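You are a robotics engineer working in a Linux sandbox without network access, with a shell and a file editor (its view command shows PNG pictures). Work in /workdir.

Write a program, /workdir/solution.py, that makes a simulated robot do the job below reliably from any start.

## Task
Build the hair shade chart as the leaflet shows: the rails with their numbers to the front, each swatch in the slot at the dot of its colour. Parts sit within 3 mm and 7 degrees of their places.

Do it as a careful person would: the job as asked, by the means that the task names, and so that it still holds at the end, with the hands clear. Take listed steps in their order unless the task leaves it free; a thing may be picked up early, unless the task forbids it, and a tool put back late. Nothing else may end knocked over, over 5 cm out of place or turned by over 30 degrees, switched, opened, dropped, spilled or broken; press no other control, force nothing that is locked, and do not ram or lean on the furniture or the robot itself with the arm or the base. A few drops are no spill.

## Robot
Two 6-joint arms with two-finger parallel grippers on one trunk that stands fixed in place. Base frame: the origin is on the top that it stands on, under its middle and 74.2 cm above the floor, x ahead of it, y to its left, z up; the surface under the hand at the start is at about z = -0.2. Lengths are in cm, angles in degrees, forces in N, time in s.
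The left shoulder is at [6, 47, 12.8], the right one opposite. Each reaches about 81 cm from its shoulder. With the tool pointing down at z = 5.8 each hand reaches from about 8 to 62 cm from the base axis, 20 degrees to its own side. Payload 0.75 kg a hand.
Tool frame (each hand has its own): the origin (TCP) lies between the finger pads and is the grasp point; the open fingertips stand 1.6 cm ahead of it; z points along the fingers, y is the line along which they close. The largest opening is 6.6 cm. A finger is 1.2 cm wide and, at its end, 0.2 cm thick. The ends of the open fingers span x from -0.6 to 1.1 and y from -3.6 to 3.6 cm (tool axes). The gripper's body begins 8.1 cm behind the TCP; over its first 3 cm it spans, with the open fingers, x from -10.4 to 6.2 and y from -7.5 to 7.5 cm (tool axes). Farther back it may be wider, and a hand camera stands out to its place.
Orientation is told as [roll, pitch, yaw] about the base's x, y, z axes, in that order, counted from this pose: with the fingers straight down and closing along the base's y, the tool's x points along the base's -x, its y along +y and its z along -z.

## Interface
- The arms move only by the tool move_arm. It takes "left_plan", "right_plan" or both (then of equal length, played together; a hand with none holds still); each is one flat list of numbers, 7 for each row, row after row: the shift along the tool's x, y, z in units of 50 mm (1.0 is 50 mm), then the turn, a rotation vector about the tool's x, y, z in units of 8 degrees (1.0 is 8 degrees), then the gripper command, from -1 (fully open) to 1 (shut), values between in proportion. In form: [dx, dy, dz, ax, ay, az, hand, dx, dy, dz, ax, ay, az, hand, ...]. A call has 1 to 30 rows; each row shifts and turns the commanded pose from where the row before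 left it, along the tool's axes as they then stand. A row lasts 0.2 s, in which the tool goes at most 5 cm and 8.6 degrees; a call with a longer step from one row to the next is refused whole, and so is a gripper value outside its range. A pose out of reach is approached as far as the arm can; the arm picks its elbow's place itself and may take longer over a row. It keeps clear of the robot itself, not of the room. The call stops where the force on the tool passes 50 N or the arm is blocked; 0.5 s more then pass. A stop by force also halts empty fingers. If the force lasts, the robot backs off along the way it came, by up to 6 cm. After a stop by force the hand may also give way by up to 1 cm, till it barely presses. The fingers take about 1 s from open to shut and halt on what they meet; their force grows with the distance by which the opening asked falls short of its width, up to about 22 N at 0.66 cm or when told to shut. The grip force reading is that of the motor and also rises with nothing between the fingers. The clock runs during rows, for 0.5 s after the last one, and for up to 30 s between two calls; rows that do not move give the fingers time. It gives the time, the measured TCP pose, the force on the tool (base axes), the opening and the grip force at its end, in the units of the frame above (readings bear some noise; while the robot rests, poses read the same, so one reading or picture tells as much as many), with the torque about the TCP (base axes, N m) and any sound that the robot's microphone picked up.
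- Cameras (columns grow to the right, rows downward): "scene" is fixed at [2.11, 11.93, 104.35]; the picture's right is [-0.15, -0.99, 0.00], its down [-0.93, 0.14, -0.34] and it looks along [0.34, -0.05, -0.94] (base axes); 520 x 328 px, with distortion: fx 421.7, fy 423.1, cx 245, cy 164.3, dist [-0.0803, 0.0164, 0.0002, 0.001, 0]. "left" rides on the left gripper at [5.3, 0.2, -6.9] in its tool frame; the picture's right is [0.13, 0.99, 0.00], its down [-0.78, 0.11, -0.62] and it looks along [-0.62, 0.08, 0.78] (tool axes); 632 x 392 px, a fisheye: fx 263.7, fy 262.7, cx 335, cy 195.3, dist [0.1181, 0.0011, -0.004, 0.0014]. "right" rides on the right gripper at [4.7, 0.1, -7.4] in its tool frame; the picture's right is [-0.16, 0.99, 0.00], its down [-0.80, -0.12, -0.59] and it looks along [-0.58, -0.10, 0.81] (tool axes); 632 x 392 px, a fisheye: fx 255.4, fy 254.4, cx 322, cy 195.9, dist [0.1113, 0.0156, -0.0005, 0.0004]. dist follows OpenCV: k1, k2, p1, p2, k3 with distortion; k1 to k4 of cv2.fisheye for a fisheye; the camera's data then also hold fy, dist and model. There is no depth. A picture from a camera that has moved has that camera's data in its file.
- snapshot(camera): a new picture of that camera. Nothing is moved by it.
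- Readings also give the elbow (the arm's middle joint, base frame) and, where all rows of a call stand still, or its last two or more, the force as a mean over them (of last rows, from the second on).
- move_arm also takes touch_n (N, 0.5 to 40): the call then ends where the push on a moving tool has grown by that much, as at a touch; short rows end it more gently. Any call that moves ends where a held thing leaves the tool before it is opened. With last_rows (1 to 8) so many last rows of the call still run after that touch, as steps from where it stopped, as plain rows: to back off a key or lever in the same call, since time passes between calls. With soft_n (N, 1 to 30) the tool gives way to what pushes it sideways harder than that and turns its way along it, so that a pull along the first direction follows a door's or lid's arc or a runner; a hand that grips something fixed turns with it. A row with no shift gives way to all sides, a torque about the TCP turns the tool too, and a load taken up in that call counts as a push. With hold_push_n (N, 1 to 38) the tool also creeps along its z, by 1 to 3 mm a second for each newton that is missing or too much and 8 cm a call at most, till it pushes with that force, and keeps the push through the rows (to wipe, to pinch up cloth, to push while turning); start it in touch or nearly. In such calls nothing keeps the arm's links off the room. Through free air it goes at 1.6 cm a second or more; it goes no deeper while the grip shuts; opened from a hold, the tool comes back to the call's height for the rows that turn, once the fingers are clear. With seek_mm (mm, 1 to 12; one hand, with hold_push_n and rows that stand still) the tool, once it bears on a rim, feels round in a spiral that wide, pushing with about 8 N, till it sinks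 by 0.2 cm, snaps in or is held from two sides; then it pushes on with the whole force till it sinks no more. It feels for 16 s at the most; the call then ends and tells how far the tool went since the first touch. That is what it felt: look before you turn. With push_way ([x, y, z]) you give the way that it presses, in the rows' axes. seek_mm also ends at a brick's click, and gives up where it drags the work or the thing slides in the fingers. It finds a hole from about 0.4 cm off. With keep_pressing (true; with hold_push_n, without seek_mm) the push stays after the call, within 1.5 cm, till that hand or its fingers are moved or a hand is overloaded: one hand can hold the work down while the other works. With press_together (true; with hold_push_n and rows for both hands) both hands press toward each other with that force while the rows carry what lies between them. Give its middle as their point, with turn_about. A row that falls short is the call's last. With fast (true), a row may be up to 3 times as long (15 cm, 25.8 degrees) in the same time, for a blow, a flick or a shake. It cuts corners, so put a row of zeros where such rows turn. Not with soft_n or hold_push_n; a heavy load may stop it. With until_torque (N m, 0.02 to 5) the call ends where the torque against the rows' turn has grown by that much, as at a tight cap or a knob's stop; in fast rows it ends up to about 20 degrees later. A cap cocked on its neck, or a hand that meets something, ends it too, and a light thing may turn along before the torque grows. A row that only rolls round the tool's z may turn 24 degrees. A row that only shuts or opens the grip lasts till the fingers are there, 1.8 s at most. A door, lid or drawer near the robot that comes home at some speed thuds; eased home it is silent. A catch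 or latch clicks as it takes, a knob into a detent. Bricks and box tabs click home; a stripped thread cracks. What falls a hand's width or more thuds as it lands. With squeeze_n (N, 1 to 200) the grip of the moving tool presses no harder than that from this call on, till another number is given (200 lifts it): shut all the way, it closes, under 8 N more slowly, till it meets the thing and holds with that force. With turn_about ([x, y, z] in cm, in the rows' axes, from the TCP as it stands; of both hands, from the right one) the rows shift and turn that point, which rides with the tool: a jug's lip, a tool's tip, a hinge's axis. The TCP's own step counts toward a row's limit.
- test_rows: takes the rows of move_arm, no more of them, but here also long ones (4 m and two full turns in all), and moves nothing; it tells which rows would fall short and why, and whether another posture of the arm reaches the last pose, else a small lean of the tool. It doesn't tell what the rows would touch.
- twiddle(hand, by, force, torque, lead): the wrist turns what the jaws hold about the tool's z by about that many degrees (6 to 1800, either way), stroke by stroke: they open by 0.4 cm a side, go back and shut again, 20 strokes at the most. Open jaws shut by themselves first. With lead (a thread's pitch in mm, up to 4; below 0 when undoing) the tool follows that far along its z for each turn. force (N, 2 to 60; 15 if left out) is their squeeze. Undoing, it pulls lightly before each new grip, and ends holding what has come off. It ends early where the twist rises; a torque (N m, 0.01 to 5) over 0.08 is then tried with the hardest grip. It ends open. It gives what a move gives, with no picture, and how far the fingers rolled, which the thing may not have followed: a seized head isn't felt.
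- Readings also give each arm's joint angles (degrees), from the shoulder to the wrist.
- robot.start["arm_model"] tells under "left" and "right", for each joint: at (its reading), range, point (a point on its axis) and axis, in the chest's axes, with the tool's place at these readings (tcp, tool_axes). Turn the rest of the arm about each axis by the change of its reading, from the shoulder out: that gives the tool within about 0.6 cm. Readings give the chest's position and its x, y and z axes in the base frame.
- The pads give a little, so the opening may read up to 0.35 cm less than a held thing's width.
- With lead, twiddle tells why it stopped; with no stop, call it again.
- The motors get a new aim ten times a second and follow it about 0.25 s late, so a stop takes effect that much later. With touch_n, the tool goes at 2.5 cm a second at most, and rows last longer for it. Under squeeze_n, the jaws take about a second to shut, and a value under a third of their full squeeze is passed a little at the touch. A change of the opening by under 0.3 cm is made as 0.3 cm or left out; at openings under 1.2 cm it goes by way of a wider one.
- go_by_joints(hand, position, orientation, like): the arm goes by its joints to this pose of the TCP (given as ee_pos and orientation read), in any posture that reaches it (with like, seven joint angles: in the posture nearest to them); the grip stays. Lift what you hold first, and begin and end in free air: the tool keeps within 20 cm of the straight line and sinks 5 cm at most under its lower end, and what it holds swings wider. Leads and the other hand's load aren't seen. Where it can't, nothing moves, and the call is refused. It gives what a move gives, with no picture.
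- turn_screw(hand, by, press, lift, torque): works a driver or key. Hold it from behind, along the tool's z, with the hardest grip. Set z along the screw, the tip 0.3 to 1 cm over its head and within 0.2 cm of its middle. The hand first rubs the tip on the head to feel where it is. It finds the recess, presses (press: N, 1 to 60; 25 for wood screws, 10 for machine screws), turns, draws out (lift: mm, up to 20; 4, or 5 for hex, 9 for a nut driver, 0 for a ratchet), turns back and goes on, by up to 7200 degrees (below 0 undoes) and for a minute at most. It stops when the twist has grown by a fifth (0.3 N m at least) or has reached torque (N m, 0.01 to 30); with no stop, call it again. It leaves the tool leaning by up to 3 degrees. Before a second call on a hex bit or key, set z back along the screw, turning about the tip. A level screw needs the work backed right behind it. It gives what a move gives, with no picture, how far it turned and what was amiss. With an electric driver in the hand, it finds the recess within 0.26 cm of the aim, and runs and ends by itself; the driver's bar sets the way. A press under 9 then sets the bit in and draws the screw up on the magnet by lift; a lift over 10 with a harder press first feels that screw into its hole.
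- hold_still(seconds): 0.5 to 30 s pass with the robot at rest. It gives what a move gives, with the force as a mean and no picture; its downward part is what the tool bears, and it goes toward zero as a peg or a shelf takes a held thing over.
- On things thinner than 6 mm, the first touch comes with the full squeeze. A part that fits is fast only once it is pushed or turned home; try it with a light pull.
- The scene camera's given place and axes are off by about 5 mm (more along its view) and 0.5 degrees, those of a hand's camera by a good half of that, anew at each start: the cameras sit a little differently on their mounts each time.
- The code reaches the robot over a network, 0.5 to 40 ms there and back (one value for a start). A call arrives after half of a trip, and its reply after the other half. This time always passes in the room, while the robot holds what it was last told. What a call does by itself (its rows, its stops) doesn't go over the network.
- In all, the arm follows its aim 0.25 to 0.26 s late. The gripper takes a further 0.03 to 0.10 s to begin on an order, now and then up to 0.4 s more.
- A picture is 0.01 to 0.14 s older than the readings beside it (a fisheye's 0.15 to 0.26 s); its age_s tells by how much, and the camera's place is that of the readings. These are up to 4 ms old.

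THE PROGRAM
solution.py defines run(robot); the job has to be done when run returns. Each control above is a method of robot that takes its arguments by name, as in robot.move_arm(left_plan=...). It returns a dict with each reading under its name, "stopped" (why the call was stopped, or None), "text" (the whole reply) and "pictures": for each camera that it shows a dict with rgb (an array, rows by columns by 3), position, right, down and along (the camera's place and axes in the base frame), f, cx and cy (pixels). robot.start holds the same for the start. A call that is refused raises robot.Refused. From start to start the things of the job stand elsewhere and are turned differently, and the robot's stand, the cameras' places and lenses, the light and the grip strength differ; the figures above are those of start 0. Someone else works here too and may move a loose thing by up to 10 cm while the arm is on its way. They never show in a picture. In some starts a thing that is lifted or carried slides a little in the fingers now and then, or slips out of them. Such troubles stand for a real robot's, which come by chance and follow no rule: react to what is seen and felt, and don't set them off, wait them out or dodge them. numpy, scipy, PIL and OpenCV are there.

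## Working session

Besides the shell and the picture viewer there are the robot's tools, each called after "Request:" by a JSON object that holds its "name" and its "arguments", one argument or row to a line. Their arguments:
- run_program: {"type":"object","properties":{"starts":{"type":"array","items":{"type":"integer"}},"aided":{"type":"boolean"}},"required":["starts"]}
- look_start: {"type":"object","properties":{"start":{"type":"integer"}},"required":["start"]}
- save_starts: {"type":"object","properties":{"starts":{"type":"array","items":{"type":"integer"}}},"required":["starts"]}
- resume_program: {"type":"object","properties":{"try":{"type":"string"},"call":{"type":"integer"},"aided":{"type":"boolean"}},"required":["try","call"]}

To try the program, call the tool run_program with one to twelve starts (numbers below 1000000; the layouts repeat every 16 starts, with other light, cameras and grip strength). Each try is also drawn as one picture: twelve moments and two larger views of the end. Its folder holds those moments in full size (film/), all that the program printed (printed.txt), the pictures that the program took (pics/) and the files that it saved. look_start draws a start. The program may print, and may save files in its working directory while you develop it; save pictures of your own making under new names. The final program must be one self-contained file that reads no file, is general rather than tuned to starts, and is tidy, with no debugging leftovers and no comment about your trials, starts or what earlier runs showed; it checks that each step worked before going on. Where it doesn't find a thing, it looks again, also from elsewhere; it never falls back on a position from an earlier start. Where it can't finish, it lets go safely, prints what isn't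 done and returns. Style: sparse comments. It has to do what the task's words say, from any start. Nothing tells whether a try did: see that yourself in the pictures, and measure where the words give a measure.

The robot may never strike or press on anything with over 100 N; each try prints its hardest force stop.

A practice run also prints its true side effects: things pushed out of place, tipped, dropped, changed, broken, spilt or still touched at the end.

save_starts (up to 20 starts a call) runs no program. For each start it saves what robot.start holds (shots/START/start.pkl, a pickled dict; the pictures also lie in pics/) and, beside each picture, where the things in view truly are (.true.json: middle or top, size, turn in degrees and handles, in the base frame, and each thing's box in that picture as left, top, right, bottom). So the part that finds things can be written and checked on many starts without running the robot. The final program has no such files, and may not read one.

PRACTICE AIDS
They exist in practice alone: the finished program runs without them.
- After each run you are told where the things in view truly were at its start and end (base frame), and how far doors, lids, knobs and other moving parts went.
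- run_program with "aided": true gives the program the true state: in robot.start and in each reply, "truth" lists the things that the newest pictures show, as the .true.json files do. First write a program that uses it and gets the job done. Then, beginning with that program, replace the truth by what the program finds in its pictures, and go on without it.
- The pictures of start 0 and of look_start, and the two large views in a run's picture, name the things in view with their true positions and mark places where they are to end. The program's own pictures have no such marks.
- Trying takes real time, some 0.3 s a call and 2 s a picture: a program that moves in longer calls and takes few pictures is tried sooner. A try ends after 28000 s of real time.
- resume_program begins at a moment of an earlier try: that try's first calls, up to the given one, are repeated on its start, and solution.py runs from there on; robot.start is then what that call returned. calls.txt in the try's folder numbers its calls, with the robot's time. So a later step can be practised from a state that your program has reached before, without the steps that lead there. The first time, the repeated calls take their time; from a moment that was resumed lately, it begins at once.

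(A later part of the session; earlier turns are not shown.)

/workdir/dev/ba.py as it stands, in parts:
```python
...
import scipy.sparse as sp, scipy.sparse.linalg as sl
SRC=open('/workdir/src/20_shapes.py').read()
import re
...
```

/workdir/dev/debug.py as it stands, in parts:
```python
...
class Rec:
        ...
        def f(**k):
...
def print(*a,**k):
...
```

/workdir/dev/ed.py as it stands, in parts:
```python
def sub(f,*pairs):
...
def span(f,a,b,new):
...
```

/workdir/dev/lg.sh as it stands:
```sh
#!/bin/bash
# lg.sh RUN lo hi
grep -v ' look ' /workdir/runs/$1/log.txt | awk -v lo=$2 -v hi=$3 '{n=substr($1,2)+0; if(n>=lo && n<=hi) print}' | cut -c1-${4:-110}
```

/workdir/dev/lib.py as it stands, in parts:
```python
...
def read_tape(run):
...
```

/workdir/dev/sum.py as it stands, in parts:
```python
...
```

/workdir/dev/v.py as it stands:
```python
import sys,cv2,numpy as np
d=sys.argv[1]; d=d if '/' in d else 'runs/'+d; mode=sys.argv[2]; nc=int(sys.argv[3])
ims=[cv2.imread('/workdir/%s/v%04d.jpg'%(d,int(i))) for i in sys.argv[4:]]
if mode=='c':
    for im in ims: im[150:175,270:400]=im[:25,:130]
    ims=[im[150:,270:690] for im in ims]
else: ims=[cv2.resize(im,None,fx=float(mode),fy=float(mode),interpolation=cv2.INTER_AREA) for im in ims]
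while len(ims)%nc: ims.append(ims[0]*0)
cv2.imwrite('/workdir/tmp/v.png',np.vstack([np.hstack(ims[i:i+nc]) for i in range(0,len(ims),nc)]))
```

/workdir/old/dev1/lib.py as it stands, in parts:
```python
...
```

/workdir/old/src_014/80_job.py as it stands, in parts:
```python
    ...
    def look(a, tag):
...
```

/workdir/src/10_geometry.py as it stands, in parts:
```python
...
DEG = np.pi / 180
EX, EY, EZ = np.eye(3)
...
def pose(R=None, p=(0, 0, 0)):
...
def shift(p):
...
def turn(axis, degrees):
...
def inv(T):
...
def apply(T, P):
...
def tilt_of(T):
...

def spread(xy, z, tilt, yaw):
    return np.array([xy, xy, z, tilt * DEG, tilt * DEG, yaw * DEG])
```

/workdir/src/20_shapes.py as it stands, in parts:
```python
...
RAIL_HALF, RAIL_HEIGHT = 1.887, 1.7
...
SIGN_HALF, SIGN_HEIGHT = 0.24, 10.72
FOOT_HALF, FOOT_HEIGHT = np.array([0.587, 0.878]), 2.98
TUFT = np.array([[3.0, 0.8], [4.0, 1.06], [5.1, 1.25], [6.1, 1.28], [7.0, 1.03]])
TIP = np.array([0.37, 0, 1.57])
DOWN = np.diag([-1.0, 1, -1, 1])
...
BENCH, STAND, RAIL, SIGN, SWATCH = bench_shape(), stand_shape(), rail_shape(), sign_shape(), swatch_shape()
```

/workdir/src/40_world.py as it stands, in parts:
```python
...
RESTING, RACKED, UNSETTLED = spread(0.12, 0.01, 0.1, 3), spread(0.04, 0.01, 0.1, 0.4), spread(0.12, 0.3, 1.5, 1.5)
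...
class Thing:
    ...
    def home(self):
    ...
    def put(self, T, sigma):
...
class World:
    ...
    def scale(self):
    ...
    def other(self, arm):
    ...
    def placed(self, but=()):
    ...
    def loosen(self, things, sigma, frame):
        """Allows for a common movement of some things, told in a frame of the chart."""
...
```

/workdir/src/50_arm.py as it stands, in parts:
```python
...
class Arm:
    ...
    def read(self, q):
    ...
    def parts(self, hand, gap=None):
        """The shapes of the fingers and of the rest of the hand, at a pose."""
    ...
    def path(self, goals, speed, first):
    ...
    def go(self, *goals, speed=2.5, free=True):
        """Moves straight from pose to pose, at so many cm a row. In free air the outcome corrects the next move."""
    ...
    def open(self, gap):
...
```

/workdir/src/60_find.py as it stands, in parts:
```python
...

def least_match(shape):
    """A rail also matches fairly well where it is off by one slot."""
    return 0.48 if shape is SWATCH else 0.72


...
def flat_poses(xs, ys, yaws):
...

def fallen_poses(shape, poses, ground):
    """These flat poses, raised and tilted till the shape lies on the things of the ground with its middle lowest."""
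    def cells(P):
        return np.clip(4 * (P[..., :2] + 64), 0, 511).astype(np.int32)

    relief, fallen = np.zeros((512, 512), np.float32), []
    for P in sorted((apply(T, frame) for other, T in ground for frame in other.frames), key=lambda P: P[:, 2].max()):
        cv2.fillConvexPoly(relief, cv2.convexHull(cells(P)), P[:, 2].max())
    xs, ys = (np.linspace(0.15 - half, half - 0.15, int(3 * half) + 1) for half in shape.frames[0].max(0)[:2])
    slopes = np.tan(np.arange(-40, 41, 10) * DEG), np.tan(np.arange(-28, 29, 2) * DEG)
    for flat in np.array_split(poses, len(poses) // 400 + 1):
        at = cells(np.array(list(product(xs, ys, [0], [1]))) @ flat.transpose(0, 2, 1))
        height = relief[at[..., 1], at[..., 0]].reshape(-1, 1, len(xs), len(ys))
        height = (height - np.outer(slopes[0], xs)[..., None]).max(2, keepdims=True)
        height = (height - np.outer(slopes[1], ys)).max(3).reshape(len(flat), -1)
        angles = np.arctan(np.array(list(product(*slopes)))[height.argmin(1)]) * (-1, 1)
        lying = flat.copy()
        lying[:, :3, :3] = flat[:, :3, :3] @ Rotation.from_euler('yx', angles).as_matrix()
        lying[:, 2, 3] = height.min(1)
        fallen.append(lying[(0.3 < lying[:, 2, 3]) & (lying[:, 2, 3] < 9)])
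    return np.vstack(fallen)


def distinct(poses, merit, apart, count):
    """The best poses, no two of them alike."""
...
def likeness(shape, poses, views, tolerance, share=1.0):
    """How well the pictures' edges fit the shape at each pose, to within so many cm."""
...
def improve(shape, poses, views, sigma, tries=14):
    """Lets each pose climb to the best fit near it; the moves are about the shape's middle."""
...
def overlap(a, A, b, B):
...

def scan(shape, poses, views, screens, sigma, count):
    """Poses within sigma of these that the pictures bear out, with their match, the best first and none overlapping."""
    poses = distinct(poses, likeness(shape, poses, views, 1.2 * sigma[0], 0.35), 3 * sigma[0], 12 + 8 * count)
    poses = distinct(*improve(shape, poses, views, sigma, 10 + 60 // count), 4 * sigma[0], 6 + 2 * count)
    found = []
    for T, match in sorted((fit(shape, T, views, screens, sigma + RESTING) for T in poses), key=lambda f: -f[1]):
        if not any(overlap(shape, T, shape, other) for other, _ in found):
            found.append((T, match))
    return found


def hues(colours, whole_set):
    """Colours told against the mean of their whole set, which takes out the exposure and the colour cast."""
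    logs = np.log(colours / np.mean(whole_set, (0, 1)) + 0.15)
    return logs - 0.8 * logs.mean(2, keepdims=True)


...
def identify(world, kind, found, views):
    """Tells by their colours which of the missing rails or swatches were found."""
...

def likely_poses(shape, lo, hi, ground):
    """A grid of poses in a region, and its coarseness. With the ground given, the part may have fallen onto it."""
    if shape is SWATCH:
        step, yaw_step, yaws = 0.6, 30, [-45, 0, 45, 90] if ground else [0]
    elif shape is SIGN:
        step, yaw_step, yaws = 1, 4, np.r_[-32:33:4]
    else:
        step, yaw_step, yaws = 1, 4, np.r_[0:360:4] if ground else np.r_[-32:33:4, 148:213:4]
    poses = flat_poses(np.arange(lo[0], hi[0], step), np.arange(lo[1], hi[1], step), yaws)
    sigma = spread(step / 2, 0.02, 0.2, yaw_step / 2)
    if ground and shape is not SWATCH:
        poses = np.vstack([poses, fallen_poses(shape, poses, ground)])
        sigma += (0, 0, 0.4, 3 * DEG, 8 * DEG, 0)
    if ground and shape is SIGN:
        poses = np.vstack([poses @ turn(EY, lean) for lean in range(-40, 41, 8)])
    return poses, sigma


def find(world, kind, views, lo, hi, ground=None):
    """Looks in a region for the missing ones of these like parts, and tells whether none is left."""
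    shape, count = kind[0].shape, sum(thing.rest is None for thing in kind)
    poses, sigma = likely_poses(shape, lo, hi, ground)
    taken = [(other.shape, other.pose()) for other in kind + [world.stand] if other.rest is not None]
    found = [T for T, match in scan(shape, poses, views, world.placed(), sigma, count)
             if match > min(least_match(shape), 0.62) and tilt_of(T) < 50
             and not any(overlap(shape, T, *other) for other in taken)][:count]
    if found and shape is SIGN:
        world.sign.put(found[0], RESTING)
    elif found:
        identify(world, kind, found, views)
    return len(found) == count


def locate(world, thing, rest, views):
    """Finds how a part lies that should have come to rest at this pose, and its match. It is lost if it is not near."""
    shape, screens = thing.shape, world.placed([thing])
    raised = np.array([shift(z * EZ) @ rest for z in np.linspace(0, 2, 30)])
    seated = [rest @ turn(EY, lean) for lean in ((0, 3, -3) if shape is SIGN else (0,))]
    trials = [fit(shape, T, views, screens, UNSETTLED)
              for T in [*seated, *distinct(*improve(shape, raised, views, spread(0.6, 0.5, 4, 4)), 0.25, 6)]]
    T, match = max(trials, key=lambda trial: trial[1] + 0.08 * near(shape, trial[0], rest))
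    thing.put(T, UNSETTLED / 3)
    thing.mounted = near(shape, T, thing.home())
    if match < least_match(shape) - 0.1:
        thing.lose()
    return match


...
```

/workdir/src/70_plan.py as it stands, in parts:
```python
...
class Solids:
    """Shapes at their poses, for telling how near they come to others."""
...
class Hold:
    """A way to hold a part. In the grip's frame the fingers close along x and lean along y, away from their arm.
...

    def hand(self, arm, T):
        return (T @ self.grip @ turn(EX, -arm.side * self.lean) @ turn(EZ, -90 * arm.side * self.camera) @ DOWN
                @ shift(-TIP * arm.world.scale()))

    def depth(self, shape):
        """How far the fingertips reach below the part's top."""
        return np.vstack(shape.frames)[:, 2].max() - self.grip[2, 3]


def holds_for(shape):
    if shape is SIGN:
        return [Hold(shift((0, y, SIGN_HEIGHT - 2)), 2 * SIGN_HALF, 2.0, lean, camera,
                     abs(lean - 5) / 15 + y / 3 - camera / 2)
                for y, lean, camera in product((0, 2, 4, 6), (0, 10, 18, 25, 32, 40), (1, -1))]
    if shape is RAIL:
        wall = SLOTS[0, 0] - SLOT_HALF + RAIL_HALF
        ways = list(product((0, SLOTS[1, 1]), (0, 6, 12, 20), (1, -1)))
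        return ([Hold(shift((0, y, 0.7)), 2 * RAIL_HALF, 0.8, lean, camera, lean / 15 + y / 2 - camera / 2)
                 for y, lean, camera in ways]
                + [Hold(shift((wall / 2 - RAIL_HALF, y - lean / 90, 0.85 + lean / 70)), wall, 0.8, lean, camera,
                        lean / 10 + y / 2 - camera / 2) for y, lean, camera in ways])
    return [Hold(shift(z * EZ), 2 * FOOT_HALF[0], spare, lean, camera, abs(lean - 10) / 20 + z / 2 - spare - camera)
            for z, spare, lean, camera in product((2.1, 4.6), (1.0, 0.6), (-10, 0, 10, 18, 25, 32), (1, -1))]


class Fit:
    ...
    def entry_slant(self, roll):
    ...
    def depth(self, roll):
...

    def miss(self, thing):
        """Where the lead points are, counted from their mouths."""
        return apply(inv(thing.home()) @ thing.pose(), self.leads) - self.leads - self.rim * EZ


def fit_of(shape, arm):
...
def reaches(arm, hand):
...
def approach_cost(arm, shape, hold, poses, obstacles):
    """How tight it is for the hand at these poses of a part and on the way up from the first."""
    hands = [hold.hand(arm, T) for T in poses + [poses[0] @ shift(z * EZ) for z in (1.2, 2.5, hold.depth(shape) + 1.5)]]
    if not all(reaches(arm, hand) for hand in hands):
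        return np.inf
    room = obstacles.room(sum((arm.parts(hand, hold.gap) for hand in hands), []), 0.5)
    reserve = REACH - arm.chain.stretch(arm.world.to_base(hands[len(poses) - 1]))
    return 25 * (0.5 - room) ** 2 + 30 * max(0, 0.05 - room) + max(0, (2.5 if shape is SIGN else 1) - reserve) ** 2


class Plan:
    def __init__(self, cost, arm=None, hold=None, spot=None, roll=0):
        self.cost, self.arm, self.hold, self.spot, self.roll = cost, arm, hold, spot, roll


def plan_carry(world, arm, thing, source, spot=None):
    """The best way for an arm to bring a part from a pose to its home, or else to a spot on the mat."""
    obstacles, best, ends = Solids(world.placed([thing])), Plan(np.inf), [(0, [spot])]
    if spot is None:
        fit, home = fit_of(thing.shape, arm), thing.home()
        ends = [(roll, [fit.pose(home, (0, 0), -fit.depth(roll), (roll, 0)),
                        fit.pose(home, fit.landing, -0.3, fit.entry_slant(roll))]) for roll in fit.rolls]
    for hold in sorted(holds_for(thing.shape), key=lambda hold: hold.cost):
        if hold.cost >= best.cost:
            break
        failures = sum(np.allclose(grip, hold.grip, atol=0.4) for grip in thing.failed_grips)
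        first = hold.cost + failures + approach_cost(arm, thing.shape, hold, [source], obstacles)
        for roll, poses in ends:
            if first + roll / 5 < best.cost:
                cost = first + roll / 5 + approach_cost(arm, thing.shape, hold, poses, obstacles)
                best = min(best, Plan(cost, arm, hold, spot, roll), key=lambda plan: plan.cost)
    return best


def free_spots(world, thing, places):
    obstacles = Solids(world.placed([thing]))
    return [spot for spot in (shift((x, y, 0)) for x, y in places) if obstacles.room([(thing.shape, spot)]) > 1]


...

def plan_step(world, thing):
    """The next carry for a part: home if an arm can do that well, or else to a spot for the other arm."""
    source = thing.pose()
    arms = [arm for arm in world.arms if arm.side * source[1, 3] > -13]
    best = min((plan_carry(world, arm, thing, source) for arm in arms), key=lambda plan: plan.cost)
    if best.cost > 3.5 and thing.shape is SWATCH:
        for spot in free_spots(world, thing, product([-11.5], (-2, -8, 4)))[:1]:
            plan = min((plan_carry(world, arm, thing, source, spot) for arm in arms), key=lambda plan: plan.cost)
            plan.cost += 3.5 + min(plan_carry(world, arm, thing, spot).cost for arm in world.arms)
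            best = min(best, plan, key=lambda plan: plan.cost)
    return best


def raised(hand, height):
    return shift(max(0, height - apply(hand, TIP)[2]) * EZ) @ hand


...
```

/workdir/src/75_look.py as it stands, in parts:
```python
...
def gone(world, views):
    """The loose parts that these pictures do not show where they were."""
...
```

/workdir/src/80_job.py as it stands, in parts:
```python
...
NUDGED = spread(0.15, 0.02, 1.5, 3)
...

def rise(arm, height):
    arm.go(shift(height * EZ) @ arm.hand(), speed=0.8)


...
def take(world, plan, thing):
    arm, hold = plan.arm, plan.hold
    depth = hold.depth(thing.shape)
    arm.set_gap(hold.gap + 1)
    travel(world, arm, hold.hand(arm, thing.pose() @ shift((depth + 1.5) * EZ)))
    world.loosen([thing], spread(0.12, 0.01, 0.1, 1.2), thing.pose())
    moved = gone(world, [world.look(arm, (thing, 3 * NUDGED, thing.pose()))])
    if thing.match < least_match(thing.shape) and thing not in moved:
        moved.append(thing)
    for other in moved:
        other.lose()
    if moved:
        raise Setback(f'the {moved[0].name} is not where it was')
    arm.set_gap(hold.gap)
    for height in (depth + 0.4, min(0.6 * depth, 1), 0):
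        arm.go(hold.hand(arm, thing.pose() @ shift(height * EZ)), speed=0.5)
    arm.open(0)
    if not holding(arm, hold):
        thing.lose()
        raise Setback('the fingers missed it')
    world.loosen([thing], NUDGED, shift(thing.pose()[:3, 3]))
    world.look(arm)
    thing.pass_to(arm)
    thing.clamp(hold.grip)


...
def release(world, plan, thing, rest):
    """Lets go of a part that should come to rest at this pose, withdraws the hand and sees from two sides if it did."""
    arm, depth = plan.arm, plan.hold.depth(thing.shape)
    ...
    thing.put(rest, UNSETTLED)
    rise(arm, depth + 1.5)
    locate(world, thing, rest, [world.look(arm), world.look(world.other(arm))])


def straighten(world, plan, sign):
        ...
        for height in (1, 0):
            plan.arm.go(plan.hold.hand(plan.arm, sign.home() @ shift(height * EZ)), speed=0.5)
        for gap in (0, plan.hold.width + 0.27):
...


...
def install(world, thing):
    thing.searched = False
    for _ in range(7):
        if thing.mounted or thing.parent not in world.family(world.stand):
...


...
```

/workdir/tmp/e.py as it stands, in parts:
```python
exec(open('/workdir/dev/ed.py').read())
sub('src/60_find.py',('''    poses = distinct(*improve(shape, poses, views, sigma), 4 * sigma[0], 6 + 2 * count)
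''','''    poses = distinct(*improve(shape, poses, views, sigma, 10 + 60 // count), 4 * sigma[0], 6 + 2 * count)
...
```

```bash
cd /workdir && python3 dev/sum.py 027; grep -h "placed header\|final header" runs/027_*/log.txt | cut -c1-75
```

```text
027_start148  heax[54] nat war coo purx[158] blu tea gre gre red ora yel pin cre bla bro gol bei whi [462] real 1380 cpu 66 mb 522
027_start149  hea nat war coox[123] blu> blu pur> pur tea gre gre red!{[295] red swatch: stopped in row 14 (right hand): the held thing left the tool; the commanded pose is now the measured one} ora yel pin cre bla bro gol bei whi{[559] Not in place: red swatch} [559] real 1656 cpu 88 mb 600
027_start150  hea natx[110] war coo pur> pur blu tea gre gre red ora yel pin cre bla bro gol bei whi [503] real 1640 cpu 135 mb 537
027_start151  heax[54] nat war coo pur blu tea gre gre red ora yel pin cre bla bro gol bei whi [453] real 1298 cpu 68 mb 503
027_start152  hea nat war!{[96] warm rail: stopped in row 8 (left hand): the held thing left the tool; the commanded pose is now the measured one} war!{[120] warm rail: stopped in row 4 (left hand): the held thing left the tool; the commanded pose is now the measured one} warx[150] coo pur blu tea gre gre red ora yel pin cre bla bro gol bei whi [506] real 1537 cpu 126 mb 531
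027_start153  hea nat war coo pur blu tea gre gre red ora yel pin cre bla bro gol bei whi [457] real 1371 cpu 66 mb 501
027_start154  hea nat war coo blu> blu pur> purx[215] tea gre gre red ora yel pin cre blax[414] bro gol bei whi [521] real 1532 cpu 75 mb 498
027_start155  hea natx[96] war coox[155] pur> pur blu tea grex[280] gre red ora yel pin cre bla bro gol bei whi [525] real 1607 cpu 72 mb 510
[73] placed header HOME 0.56 [-0.33 -0.28 -0.06  0.07  0.26 -0.25] alt 0.52
[462] final header HOME 0.89 [ 0.00 -0.04 -0.02 -0.12 -0.20 -0.26] alt 0.00
[60] placed header HOME 0.53 [ 0.02  0.11 -0.05 -0.65  3.35 -0.55] alt 0.64
[68] placed header HOME 0.79 [ 0.10  0.13 -0.02 -0.42 -0.56 -0.49] alt 0.56
[559] final header HOME 0.88 [ 0.05  0.03 -0.01 -0.09 -0.36 -0.09] alt 0.63
[93] placed header HOME 0.85 [ 0.09  0.07 -0.03 -0.59 -0.18 -0.34] alt 0.50
[503] final header HOME 0.88 [ 0.07  0.02 -0.01  0.07 -0.33  0.11] alt 0.00
[76] placed header HOME 0.77 [-0.14 -0.21 -0.04  0.12  1.06 -0.03] alt 0.00
[453] final header HOME 0.84 [ 0.05 -0.00 -0.04  0.07  1.70  0.03] alt 0.00
[59] placed header HOME 0.79 [-0.03  0.10 -0.02 -0.42  0.47 -0.53] alt 0.66
[506] final header HOME 0.90 [-0.03 -0.00 -0.01 -0.02  0.07 -0.05] alt 0.00
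[62] placed header HOME 0.83 [-0.01  0.02 -0.01 -0.07  0.03 -0.13] alt 0.72
[457] final header HOME 0.87 [ 0.06  0.06 -0.02 -0.01 -0.37 -0.09] alt 0.75
[68] placed header HOME 0.83 [-0.03 -0.09 -0.03 -0.05 -1.46  0.01] alt 0.63
[521] final header HOME 0.86 [ 0.15 -0.02 -0.05  0.10 -0.60  0.21] alt 0.00
[68] placed header HOME 0.51 [ 0.10  0.18 -0.02 -0.52  3.23 -0.67] alt 0.68
[76] placed header HOME 0.85 [-0.09 -0.10 -0.03 -0.01 -0.52 -0.14] alt 0.58
[525] final header HOME 0.85 [ 0.07 -0.02 -0.01 -0.15 -0.28 -0.38] alt 0.59
```

```bash
cd /workdir && bash dev/lg.sh 027_start149 283 312 200; python3 dev/v.py 027_start149 0.7 2 294 300 302 304 306 308
```

```text
[286]   go [ 0.06 -0.10 -0.18] [1.0, 0.3, 0.2]
[287]   go [-0.04  0.22 -0.02] [0.0, 0.0, 1.3]
[288]   go [ 0.16 -0.28 -0.06] [0.7, 0.0, 1.5]
[291]   go [-0.09 -0.04  0.09] [-0.2, 0.6, -2.2]
[292] watch 1.09 0.70 [-0.03  0.23  0.03  2.35  0.48  0.35]
[293] REPLY move_arm stopped in row 14 (right hand): the held thing left the tool; the commanded pose is now the measured one stopped in row 14 (right hand): the held thing left the tool; the commande
[295]   go [-0.08 -0.07 -0.19] [-0.4, -0.6, -1.8]
[295] SETBACK red swatch: stopped in row 14 (right hand): the held thing left the tool; the commanded pose is now the measured one
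[295] SEARCH red swatch [ -0.20 -18.52][ WARN:0@0.007] global loadsave.cpp:275 findDecoder imread_('/workdir/runs/027_start149/v0294.jpg'): can't open/read file: check file path/integrity
[ WARN:0@0.007] global loadsave.cpp:275 findDecoder imread_('/workdir/runs/027_start149/v0300.jpg'): can't open/read file: check file path/integrity
[ WARN:0@0.007] global loadsave.cpp:275 findDecoder imread_('/workdir/runs/027_start149/v0302.jpg'): can't open/read file: check file path/integrity
[ WARN:0@0.007] global loadsave.cpp:275 findDecoder imread_('/workdir/runs/027_start149/v0304.jpg'): can't open/read file: check file path/integrity
[ WARN:0@0.007] global loadsave.cpp:275 findDecoder imread_('/workdir/runs/027_start149/v0306.jpg'): can't open/read file: check file path/integrity
[ WARN:0@0.007] global loadsave.cpp:275 findDecoder imread_('/workdir/runs/027_start149/v0308.jpg'): can't open/read file: check file path/integrity
Traceback (most recent call last):
  File "/workdir/dev/v.py", line 7, in <module>
    else: ims=[cv2.resize(im,None,fx=float(mode),fy=float(mode),interpolation=cv2.INTER_AREA) for im in ims]
               ~~~~~~~~~~^^^^^^^^^^^^^^^^^^^^^^^^^^^^^^^^^^^^^^^^^^^^^^^^^^^^^^^^^^^^^^^^^^^^
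cv2.error: OpenCV(4.12.0) /io/opencv/modules/imgproc/src/resize.cpp:4208: error: (-215:Assertion failed) !ssize.empty() in function 'resize'
```

View /workdir/tmp/v.png

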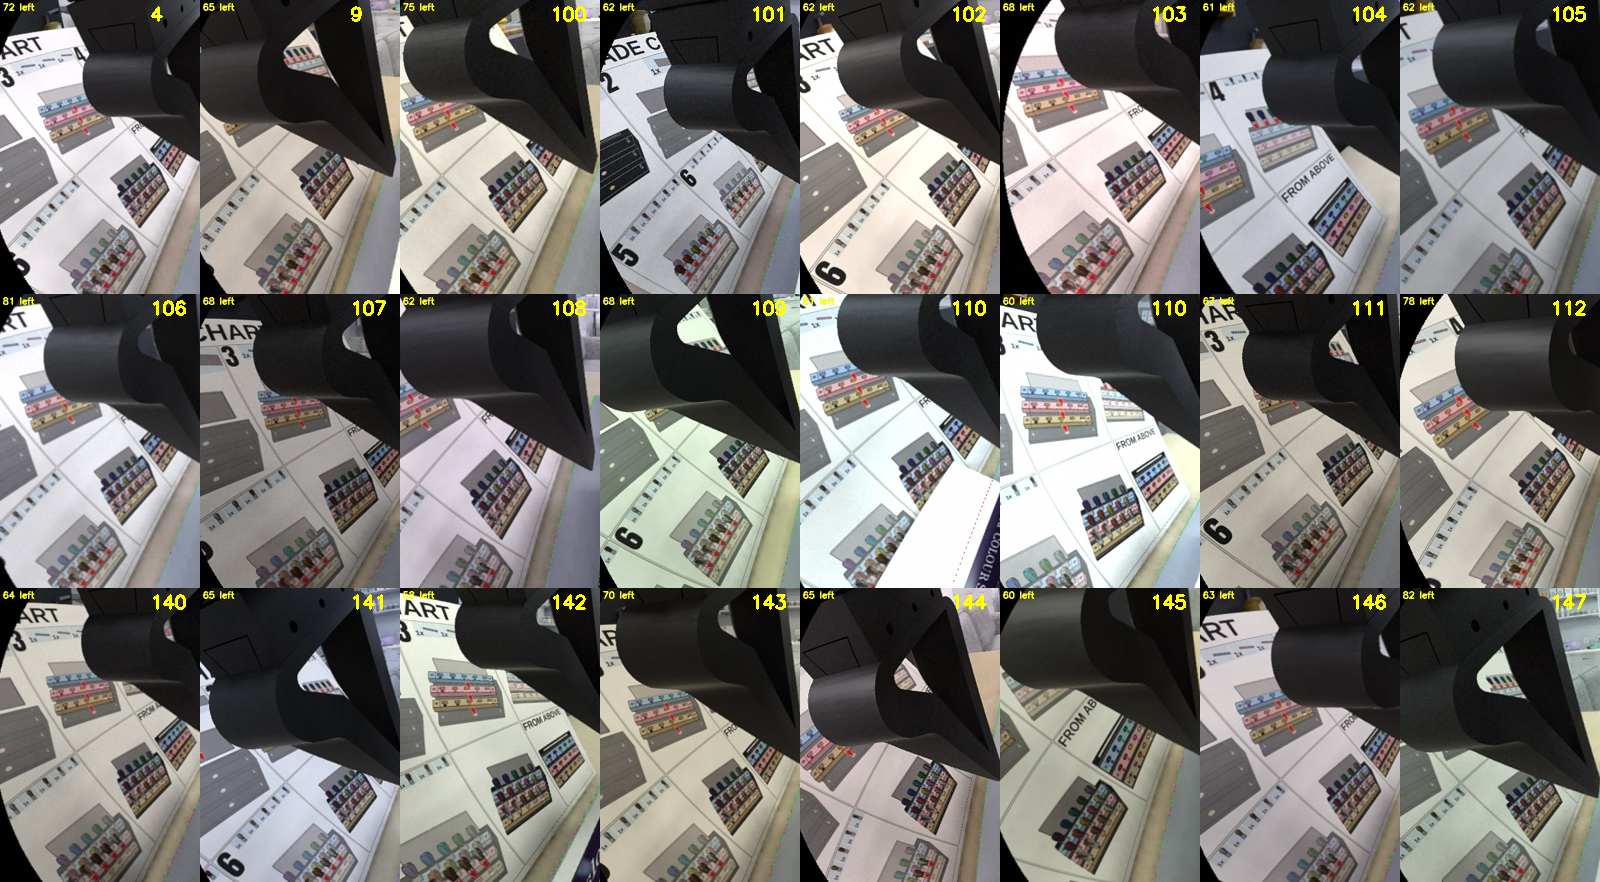

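```bash
cd /workdir && rm tmp/v.png; sed -i '1a import os\nif os.path.exists("/workdir/tmp/v.png"): os.remove("/workdir/tmp/v.png")' dev/v.py; grep "=====" runs/027_start149/log.txt | sed -n 12p; python3 dev/v.py 027_start149 0.55 3 292 297 299 301 303 305; python3 - <<'EOF'
exec(open('/workdir/dev/lib.py').read())
t=read_tape('027_start149')
for i in (291,293,294): 
    print(i,[l for l in t[i][2]['text'].split('\n') if not l.startswith(('left','chest'))])
rows=np.array(t[293][1]['right_plan']).reshape(-1,7); print(rows[:16,:3]*5)
EOF
grep -h "left the tool" runs/0[12]*/log.txt | grep SETBACK | cut -c1-80
```

```text
[282] ===== red swatch right c0.8 [0.0, 0.0, 2.1] w1.2 sp1.0 lean 32 cam 1 roll 3 
291 ['time_s: 596.9', 'right_ee_pos: [40.8, -30.13, 7.17]', 'right_orientation: [1.5, -34.3, 80.7]', 'right_wrist_force: [-0.2, 0.6, -2.2]', 'right_ft_torque: [0.03, -0.04, 0.01]', 'right_finger_gap: 1.08', 'right_grasp_force: 24.7', 'right_joint angles: [9.6, 7.9, 0.0, 119.1, 43.7, 51.5, -99.1]', 'right_elbow: [15.89, -45.3, 41.7]', "right joints allow a turn about the tool's z of: [270.0, -70.0]"]
293 ['time_s: 600.8', 'right_ee_pos: [33.13, -14.38, 13.35]', 'right_orientation: [2.4, -32.8, 80.7]', 'right_wrist_force: [-1.3, -1.7, -0.5]', 'right_ft_torque: [-0.09, 0.02, 0.05]', 'right_finger_gap: 0.0', 'right_grasp_force: 19.8', 'right_joint angles: [39.8, 1.7, 0.0, 112.9, 32.5, 46.0, -60.6]', 'right_elbow: [11.28, -42.6, 42.59]', "right joints allow a turn about the tool's z of: [230.0, -110.0]", 'stopped in row 14 (right hand): the held thing left the tool; the commanded pose is now the measured one']
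294 ['time_s: 602.1', 'right_ee_pos: [33.12, -14.44, 13.32]', 'right_orientation: [2.3, -32.5, 80.9]', 'right_wrist_force: [-0.4, 0.3, 0.1]', 'right_mean force: [-0.46, -0.67, -0.18]', 'right_ft_torque: [0.05, -0.03, 0.01]', 'right_finger_gap: 2.2', 'right_grasp_force: 0.1', 'right_joint angles: [39.8, 1.7, 0.0, 112.8, 32.1, 46.1, -60.5]', 'right_elbow: [11.28, -42.6, 42.59]', "right joints allow a turn about the tool's z of: [230.0, -110.0]"]
[[-0.27 -0.03 -0.53]
 [-0.88  0.06 -1.27]
 [-1.09  0.08 -1.57]
 [-1.16  0.29 -1.08]
 [-0.34  0.02 -0.48]
 [ 0.16  0.55  0.48]
 [-0.68  0.55  0.47]
 [-1.10  0.88  0.75]
 [-1.45  1.16  0.98]
 [-1.72  1.37  1.15]
 [-2.06  1.12  1.51]
 [-1.98  1.58  1.29]
 [-1.92  1.54  1.26]
 [-1.74  1.40  1.15]
 [-1.46  1.18  0.98]
 [-1.10  0.90  0.75]]
[73] SETBACK natural rail: stopped in row 17 (left hand): the held thing left th
[214] SETBACK cool rail: stopped in row 6 (left hand): the held thing left the t
[140] SETBACK cool rail: stopped in row 8 (left hand): the held thing left the t
[308] SETBACK cool rail: stopped in row 22 (left hand): the held thing left the 
[295] SETBACK red swatch: stopped in row 14 (right hand): the held thing left th
[96] SETBACK warm rail: stopped in row 8 (left hand): the held thing left the to
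[120] SETBACK warm rail: stopped in row 4 (left hand): the held thing left the t[ WARN:0@0.010] global loadsave.cpp:275 findDecoder imread_('/workdir/runs/027_start149/v0297.jpg'): can't open/read file: check file path/integrity
Traceback (most recent call last):
  File "/workdir/dev/v.py", line 9, in <module>
    else: ims=[cv2.resize(im,None,fx=float(mode),fy=float(mode),interpolation=cv2.INTER_AREA) for im in ims]
               ~~~~~~~~~~^^^^^^^^^^^^^^^^^^^^^^^^^^^^^^^^^^^^^^^^^^^^^^^^^^^^^^^^^^^^^^^^^^^^
cv2.error: OpenCV(4.12.0) /io/opencv/modules/imgproc/src/resize.cpp:4208: error: (-215:Assertion failed) !ssize.empty() in function 'resize'
```

View /workdir/tmp/v.png

```text
The path /workdir/tmp/v.png does not exist. Please provide a valid path.
```

```bash
cd /workdir && cat > dev/v.py <<'EOF'
# v.py RUN scale|c ncols calls… (a call stands for the first picture from it on; a+n for n pictures)
import sys,cv2,glob,os,numpy as np
if os.path.exists("/workdir/tmp/v.png"): os.remove("/workdir/tmp/v.png")
d=sys.argv[1]; d=d if '/' in d else 'runs/'+d; mode=sys.argv[2]; nc=int(sys.argv[3]); ims=[]
for a in sys.argv[4:]:
    if '_' in a: d='runs/'+a; continue
    a=a.split('+')+[1]
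    ims+=[cv2.imread(f) for f in [f for f in sorted(glob.glob('/workdir/%s/v*.jpg'%d)) if int(f[-8:-4])>=int(a[0])][:int(a[1])]]
if mode=='c':
    for im in ims: im[150:175,270:400]=im[:25,:130]
    ims=[im[150:,270:690] for im in ims]
else: ims=[cv2.resize(im,None,fx=float(mode),fy=float(mode),interpolation=cv2.INTER_AREA) for im in ims]
while len(ims)%nc: ims.append(ims[0]*0)
cv2.imwrite('/workdir/tmp/v.png',np.vstack([np.hstack(ims[i:i+nc]) for i in range(0,len(ims),nc)]))
EOF
python3 dev/v.py 027_start149 0.55 3 292+6
```

```text
(no output)
```

View /workdir/tmp/v.png

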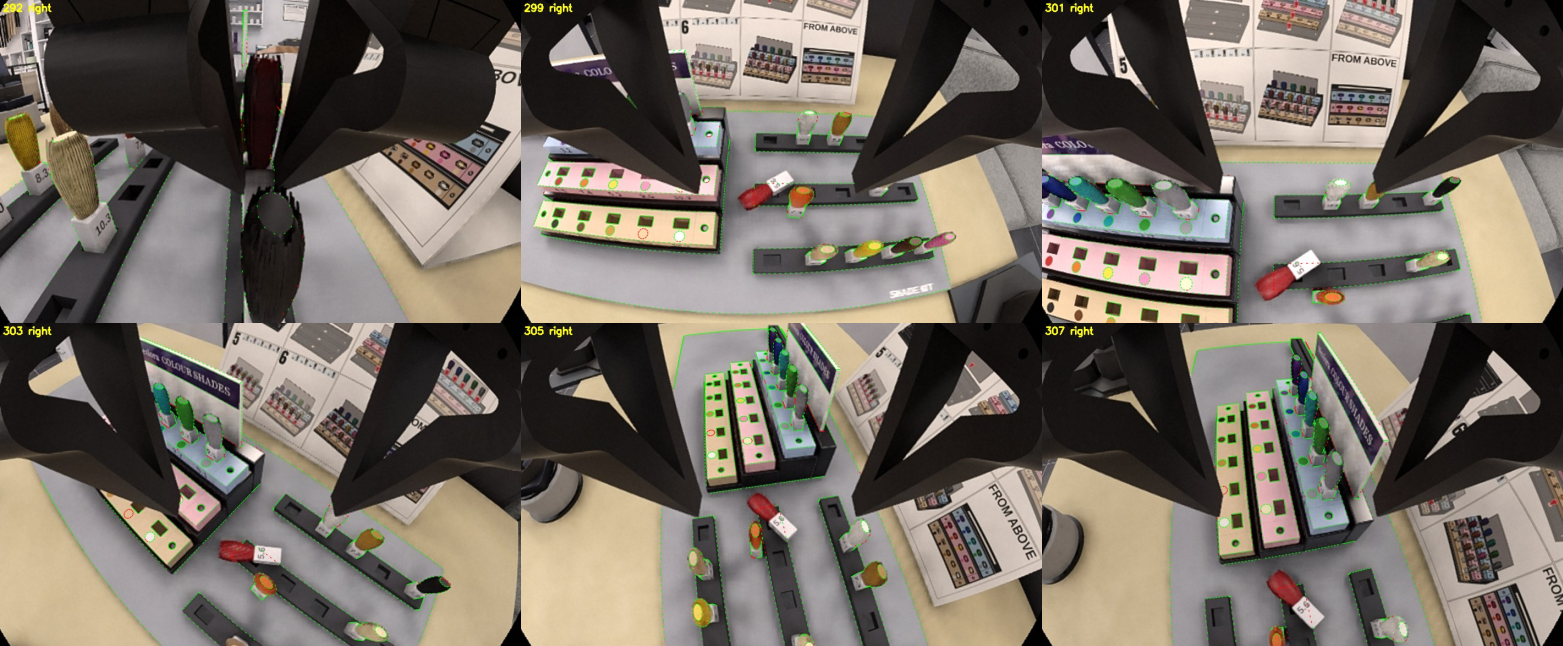

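```bash
cd /workdir && cat dev/x5.py; python3 - <<'EOF'
exec(open('dev/ed.py').read())
sub('src/20_shapes.py',("""TIP = np.array""","""LYING = pose(np.c_[-EZ, -EX, EY], (0, -3, 0.62))  # a swatch on its back, along y
TIP = np.array"""))
# finding
sub('src/60_find.py',('''def fallen_poses(shape, poses, ground):
    """These flat poses, raised and tilted till the shape lies on the things of the ground with its middle lowest."""''',
'''def fallen_poses(poses, halves, ground):
    """These flat poses of a rectangle, raised and tilted till it lies on the ground's things with its middle lowest."""'''),
("for other, T in ground for frame in other.frames)","for shape, T in ground for frame in shape.frames)"),
("for half in shape.frames[0].max(0)[:2])","for half in halves)"))
span('src/60_find.py',"def scan(","def hues(",'''def scan(shape, grids, views, screens, count):
    """Poses near those of the grids that the pictures bear out, with their match: the best first, none overlapping."""
    trials, found = [], []
    for poses, sigma in grids:
        poses = distinct(poses, likeness(shape, poses, views, 1.2 * sigma[0], 0.35), 3 * sigma[0], 12 + 8 * count)
        poses = distinct(*improve(shape, poses, views, sigma, 10 + 60 // count), 4 * sigma[0], 6 + 2 * count)
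        trials += [fit(shape, T, views, screens, sigma + RESTING) for T in poses]
    for T, match in sorted(trials, key=lambda trial: -trial[1]):
        if not any(overlap(shape, T, shape, other) for other, _ in found):
            found.append((T, match))
    return found


''')
span('src/60_find.py',"def likely_poses(","def locate(",'''def likely_poses(shape, lo, hi, ground):
    """Grids of poses in a region, with their coarseness. With the ground given, the part may have fallen onto it."""
    def grid(step, yaws, halves=None):
        poses = flat_poses(np.arange(lo[0], hi[0], step), np.arange(lo[1], hi[1], step), yaws)
        return np.vstack([poses, fallen_poses(poses, halves, ground)]) if halves else poses

    if shape is SWATCH:
        yield grid(0.6, [-45, 0, 45, 90] if ground else [0]), spread(0.3, 0.02, 0.2, 15)
        if ground:
            yield grid(0.7, np.r_[0:360:15], (0.9, 3)) @ LYING, spread(0.35, 0.3, 7, 10)
    elif not ground:
        yield grid(1, np.r_[-32:33:4] if shape is SIGN else np.r_[-32:33:4, 148:213:4]), spread(0.5, 0.02, 0.2, 2)
    elif shape is RAIL:
        yield grid(1, np.r_[0:360:4], (RAIL_HALF, 12.65)), FALLEN
    else:
        upright = grid(1, np.r_[-32:33:4], (SIGN_HALF, 10))
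        yield np.vstack([upright @ turn(EY, lean) for lean in range(-40, 41, 8)]), FALLEN


def find(world, kind, views, lo, hi, ground=None):
    """Looks in a region for the missing ones of these like parts, and tells whether none is left."""
    shape, count = kind[0].shape, sum(thing.rest is None for thing in kind)
    taken = [(other.shape, other.pose()) for other in kind + [world.stand] if other.rest is not None]
    found = [T for T, match in scan(shape, likely_poses(shape, lo, hi, ground), views, world.placed(), count)
             if match > min(least_match(shape), 0.62) and (shape is SWATCH or not toppled(T))
             and not any(overlap(shape, T, *other) for other in taken)][:count]
    if found and shape is SIGN:
        world.sign.put(found[0], RESTING)
    elif found:
        identify(world, kind, found, views)
    return len(found) == count


''')
sub('src/60_find.py',("""

def least_match(""","""
FALLEN = np.array([0.5, 0.5, 0.42, 3.2 * DEG, 8.2 * DEG, 2 * DEG])


def least_match("""))
sub('src/10_geometry.py',("def spread(","""def toppled(T):
    return tilt_of(T) > 50


def spread("""))
# holds
sub('src/70_plan.py',("""    def hand(self, arm, T):
        return (T @ self.grip @ turn(EX, -arm.side * self.lean) @ turn(EZ, -90 * arm.side * self.camera) @ DOWN
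                @ shift(-TIP * arm.world.scale()))
""","""    def hand(self, arm, T, height=0):
        attitude = turn(EX, -arm.side * self.lean) @ turn(EZ, -90 * arm.side * self.camera) @ DOWN
        return T @ self.grip @ shift(height * EZ) @ attitude @ shift(-TIP * arm.world.scale())
"""),
("return np.vstack(shape.frames)[:, 2].max() - self.grip[2, 3]","return apply(inv(self.grip), np.vstack(shape.frames))[:, 2].max()"),
("def holds_for(shape):","def holds_for(shape, T):"),
("""    return [Hold(shift(z * EZ), 2 * FOOT_HALF[0]""","""    if toppled(T):
        return [Hold(inv(LYING) @ shift((0, -1.5, 0.35 + abs(lean) / 250)), 2 * FOOT_HALF[1], spare, lean, camera,
                     abs(lean) / 40 - spare)
                for spare, lean, camera in product((1.3, 0.7), range(-42, 43, 14), (1, -1))]
    return [Hold(shift(z * EZ), 2 * FOOT_HALF[0]"""),
("""    hands = [hold.hand(arm, T) for T in poses + [poses[0] @ shift(z * EZ) for z in (1.2, 2.5, hold.depth(shape) + 1.5)]]
    if not all(reaches(arm, hand) for hand in hands):
""","""    hands = [hold.hand(arm, T) for T in poses]
    hands += [hold.hand(arm, poses[0], height) for height in (1.2, 2.5, hold.depth(shape) + 1.5)]
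    body = np.vstack(arm.parts(hands[0])[1][0].frames)
    if apply(hands[0], body)[:, 2].min() < 0.7 or not all(reaches(arm, hand) for hand in hands):
"""))
span('src/70_plan.py',"class Plan:","def free_spots(",'''class Plan:
    def __init__(self, cost, arm=None, hold=None, spot=None, roll=0):
        self.cost, self.arm, self.hold, self.spot, self.roll = cost, arm, hold, spot, roll

    def __lt__(self, other):
        return self.cost < other.cost


def plan_carry(world, thing, source, spots=()):
    """The best way to bring a part from a pose to its home, or else to one of some spots on the mat."""
    obstacles, best = Solids(world.placed([thing])), Plan(np.inf)
    arms = [arm for arm in world.arms if arm.side * source[1, 3] > -13]
    for hold, arm in product(sorted(holds_for(thing.shape, source), key=lambda hold: hold.cost), arms):
        if hold.cost >= best.cost:
            break
        fit = fit_of(thing.shape, arm)
        failures = sum(np.allclose(grip, hold.grip, atol=0.4) for grip in thing.failed_grips)
        first = hold.cost + failures + approach_cost(arm, thing.shape, hold, [source], obstacles)
        for spot, roll in product(spots, [0]) if spots else product([None], fit.rolls):
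            if first + roll / 5 < best.cost:
                poses = [spot] if spots else fit.tightest(thing.home(), roll)
                cost = first + roll / 5 + approach_cost(arm, thing.shape, hold, poses, obstacles)
                best = min(best, Plan(cost, arm, hold, spot, roll))
    return best


''')
sub('src/70_plan.py',("""    def miss(self, thing):""",'''    def tightest(self, home, roll):
        """The poses at which the hand has the least room: where it lets go and where the part lands."""
        return [self.pose(home, (0, 0), -self.depth(roll), (roll, 0)),
                self.pose(home, self.landing, -0.3, self.entry_slant(roll))]

    def miss(self, thing):'''))
span('src/70_plan.py',"def plan_step(","def raised(",'''def plan_righting(world, swatch, spot):
    """Stands a fallen swatch up on a spot, or first lays it there if the hand has no room to lean where it is."""
    standing = [spot @ turn(EZ, yaw) for yaw in (0, 40, -40)]
    best = plan_carry(world, swatch, swatch.pose(), standing)
    if best.cost > 3.5:
        lying = [spot @ turn(EZ, yaw) @ LYING for yaw in range(0, 181, 45)]
        lying = [T for T in lying if plan_carry(world, swatch, T, standing).cost < 3.5]
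        best = min(best, plan_carry(world, swatch, swatch.pose(), lying or standing))
    return best


def plan_step(world, thing):
    """The next carry for a part: home if an arm can do that well, or else to a spot on the mat for a new grip."""
    source = thing.pose()
    spots = free_spots(world, thing, product([-11.5], (-2, -8, 4)))[:1] if thing.shape is SWATCH else []
    if toppled(source):
        return plan_righting(world, thing, spots[0]) if spots else Plan(np.inf)
    best = plan_carry(world, thing, source)
    if spots and best.cost > 3.5:
        relay = plan_carry(world, thing, source, spots)
        relay.cost += 3.5 + plan_carry(world, thing, spots[0]).cost
        best = min(best, relay)
    return best


''')
sub('src/80_job.py',("hold.hand(arm, thing.pose() @ shift((depth + 1.5) * EZ)))","hold.hand(arm, thing.pose(), depth + 1.5))"),
("""    world.loosen([thing], spread(0.12, 0.01, 0.1, 1.2), thing.pose())
    moved = gone(world, [world.look(arm, (thing, 3 * NUDGED, thing.pose()))])
""","""    footing = thing.pose() @ inv(LYING) if toppled(thing.pose()) else thing.pose()
    world.loosen([thing], spread(0.12, 0.01, 0.1, 1.2), footing)
    moved = gone(world, [world.look(arm, (thing, 3 * NUDGED, footing))])
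"""),
("hold.hand(arm, thing.pose() @ shift(height * EZ))","hold.hand(arm, thing.pose(), height)"),
("plan.hold.hand(plan.arm, sign.home() @ shift(height * EZ))","plan.hold.hand(plan.arm, sign.home(), height)"),
("""def rise(arm, height):
    arm.go(shift(height * EZ) @""","""def rise(arm, height, way=EZ):
    arm.go(shift(height * way) @"""),
("rise(arm, depth + 1.5)","rise(arm, depth + 1.5, (rest @ plan.hold.grip)[:3, 2])"),
("for _ in range(7):","for _ in range(9):"))
EOF
export OMP_NUM_THREADS=1; python3 dev/lint.py; time python3 dev/t22.py 027_start149 295
```

```text
# drops the carried parts at random rows of their way; only the first steps of the job
DROPS={}; ARMED=[None]; RNG=np.random.default_rng(int(time.time()*1000)%2**31); N_DROP={'rail':2,'sign':0,'swatch':0}
_insert=insert
def insert(w,p,t):
    if DROPS.get(t.name,0)<N_DROP[t.name.split()[-1]]: DROPS[t.name]=DROPS.get(t.name,0)+1; ARMED[0]=p
    _insert(w,p,t)
LEFT=[0]
around('send',lambda a,aims,**k:LEFT.__setitem__(0,len(aims)),None,Arm)
class Dropper:
    def __init__(s,r): s.r=r; s.start=r.start; s.Refused=r.Refused
    def __getattr__(s,n): return getattr(s.r,n)
    def move_arm(s,**k):
        p=ARMED[0]
        if p is None: return s.r.move_arm(**k)
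        key=p.arm.name+'_plan'; rows=np.array(k[key]).reshape(-1,7)
        if LEFT[0]>40 and RNG.random()<.6: LEFT[0]-=30; return s.r.move_arm(**k)
        ARMED[0]=None; n=int(RNG.uniform(.3,.85)*len(rows))
        log('DROP at row',n,'of',len(rows)); rows=rows[:n+1]; rows[-1,6]=1-(p.hold.width+.35)/3.3
        r=dict(s.r.move_arm(**{key:[float(v) for v in rows.ravel()]})); r['stopped']='injected'; r[p.arm.name+'_finger_gap']=0.0
        return r
def fill(w,row): pass
def inspect(w): park(w,w.left)
main=run
run=wrap(lambda r:main(Dropper(r)))
unused def __lt__
unused global set()
unused attr set()
gone []
scan cpu 8 
   0.85 [  2.27 -21.42   1.67 -92.57  49.28  91.50] 
   0.84 [ -2.08 -22.05   0.03   0.01  -0.15  -7.86] 
   0.81 [ -8.20 -28.68   0.03  -0.19   0.25   0.85]
FOUND [  2.27 -21.42   1.67 -92.57  49.28  91.50] right c1.7 [0.2, 0.0, 1.5] w1.8 sp0.7 lean 28 cam -1 roll 0 spot [-11.50  -5.00   0.62] tilt 90
real	0m8.868s
user	0m8.457s
sys	0m0.279s
```

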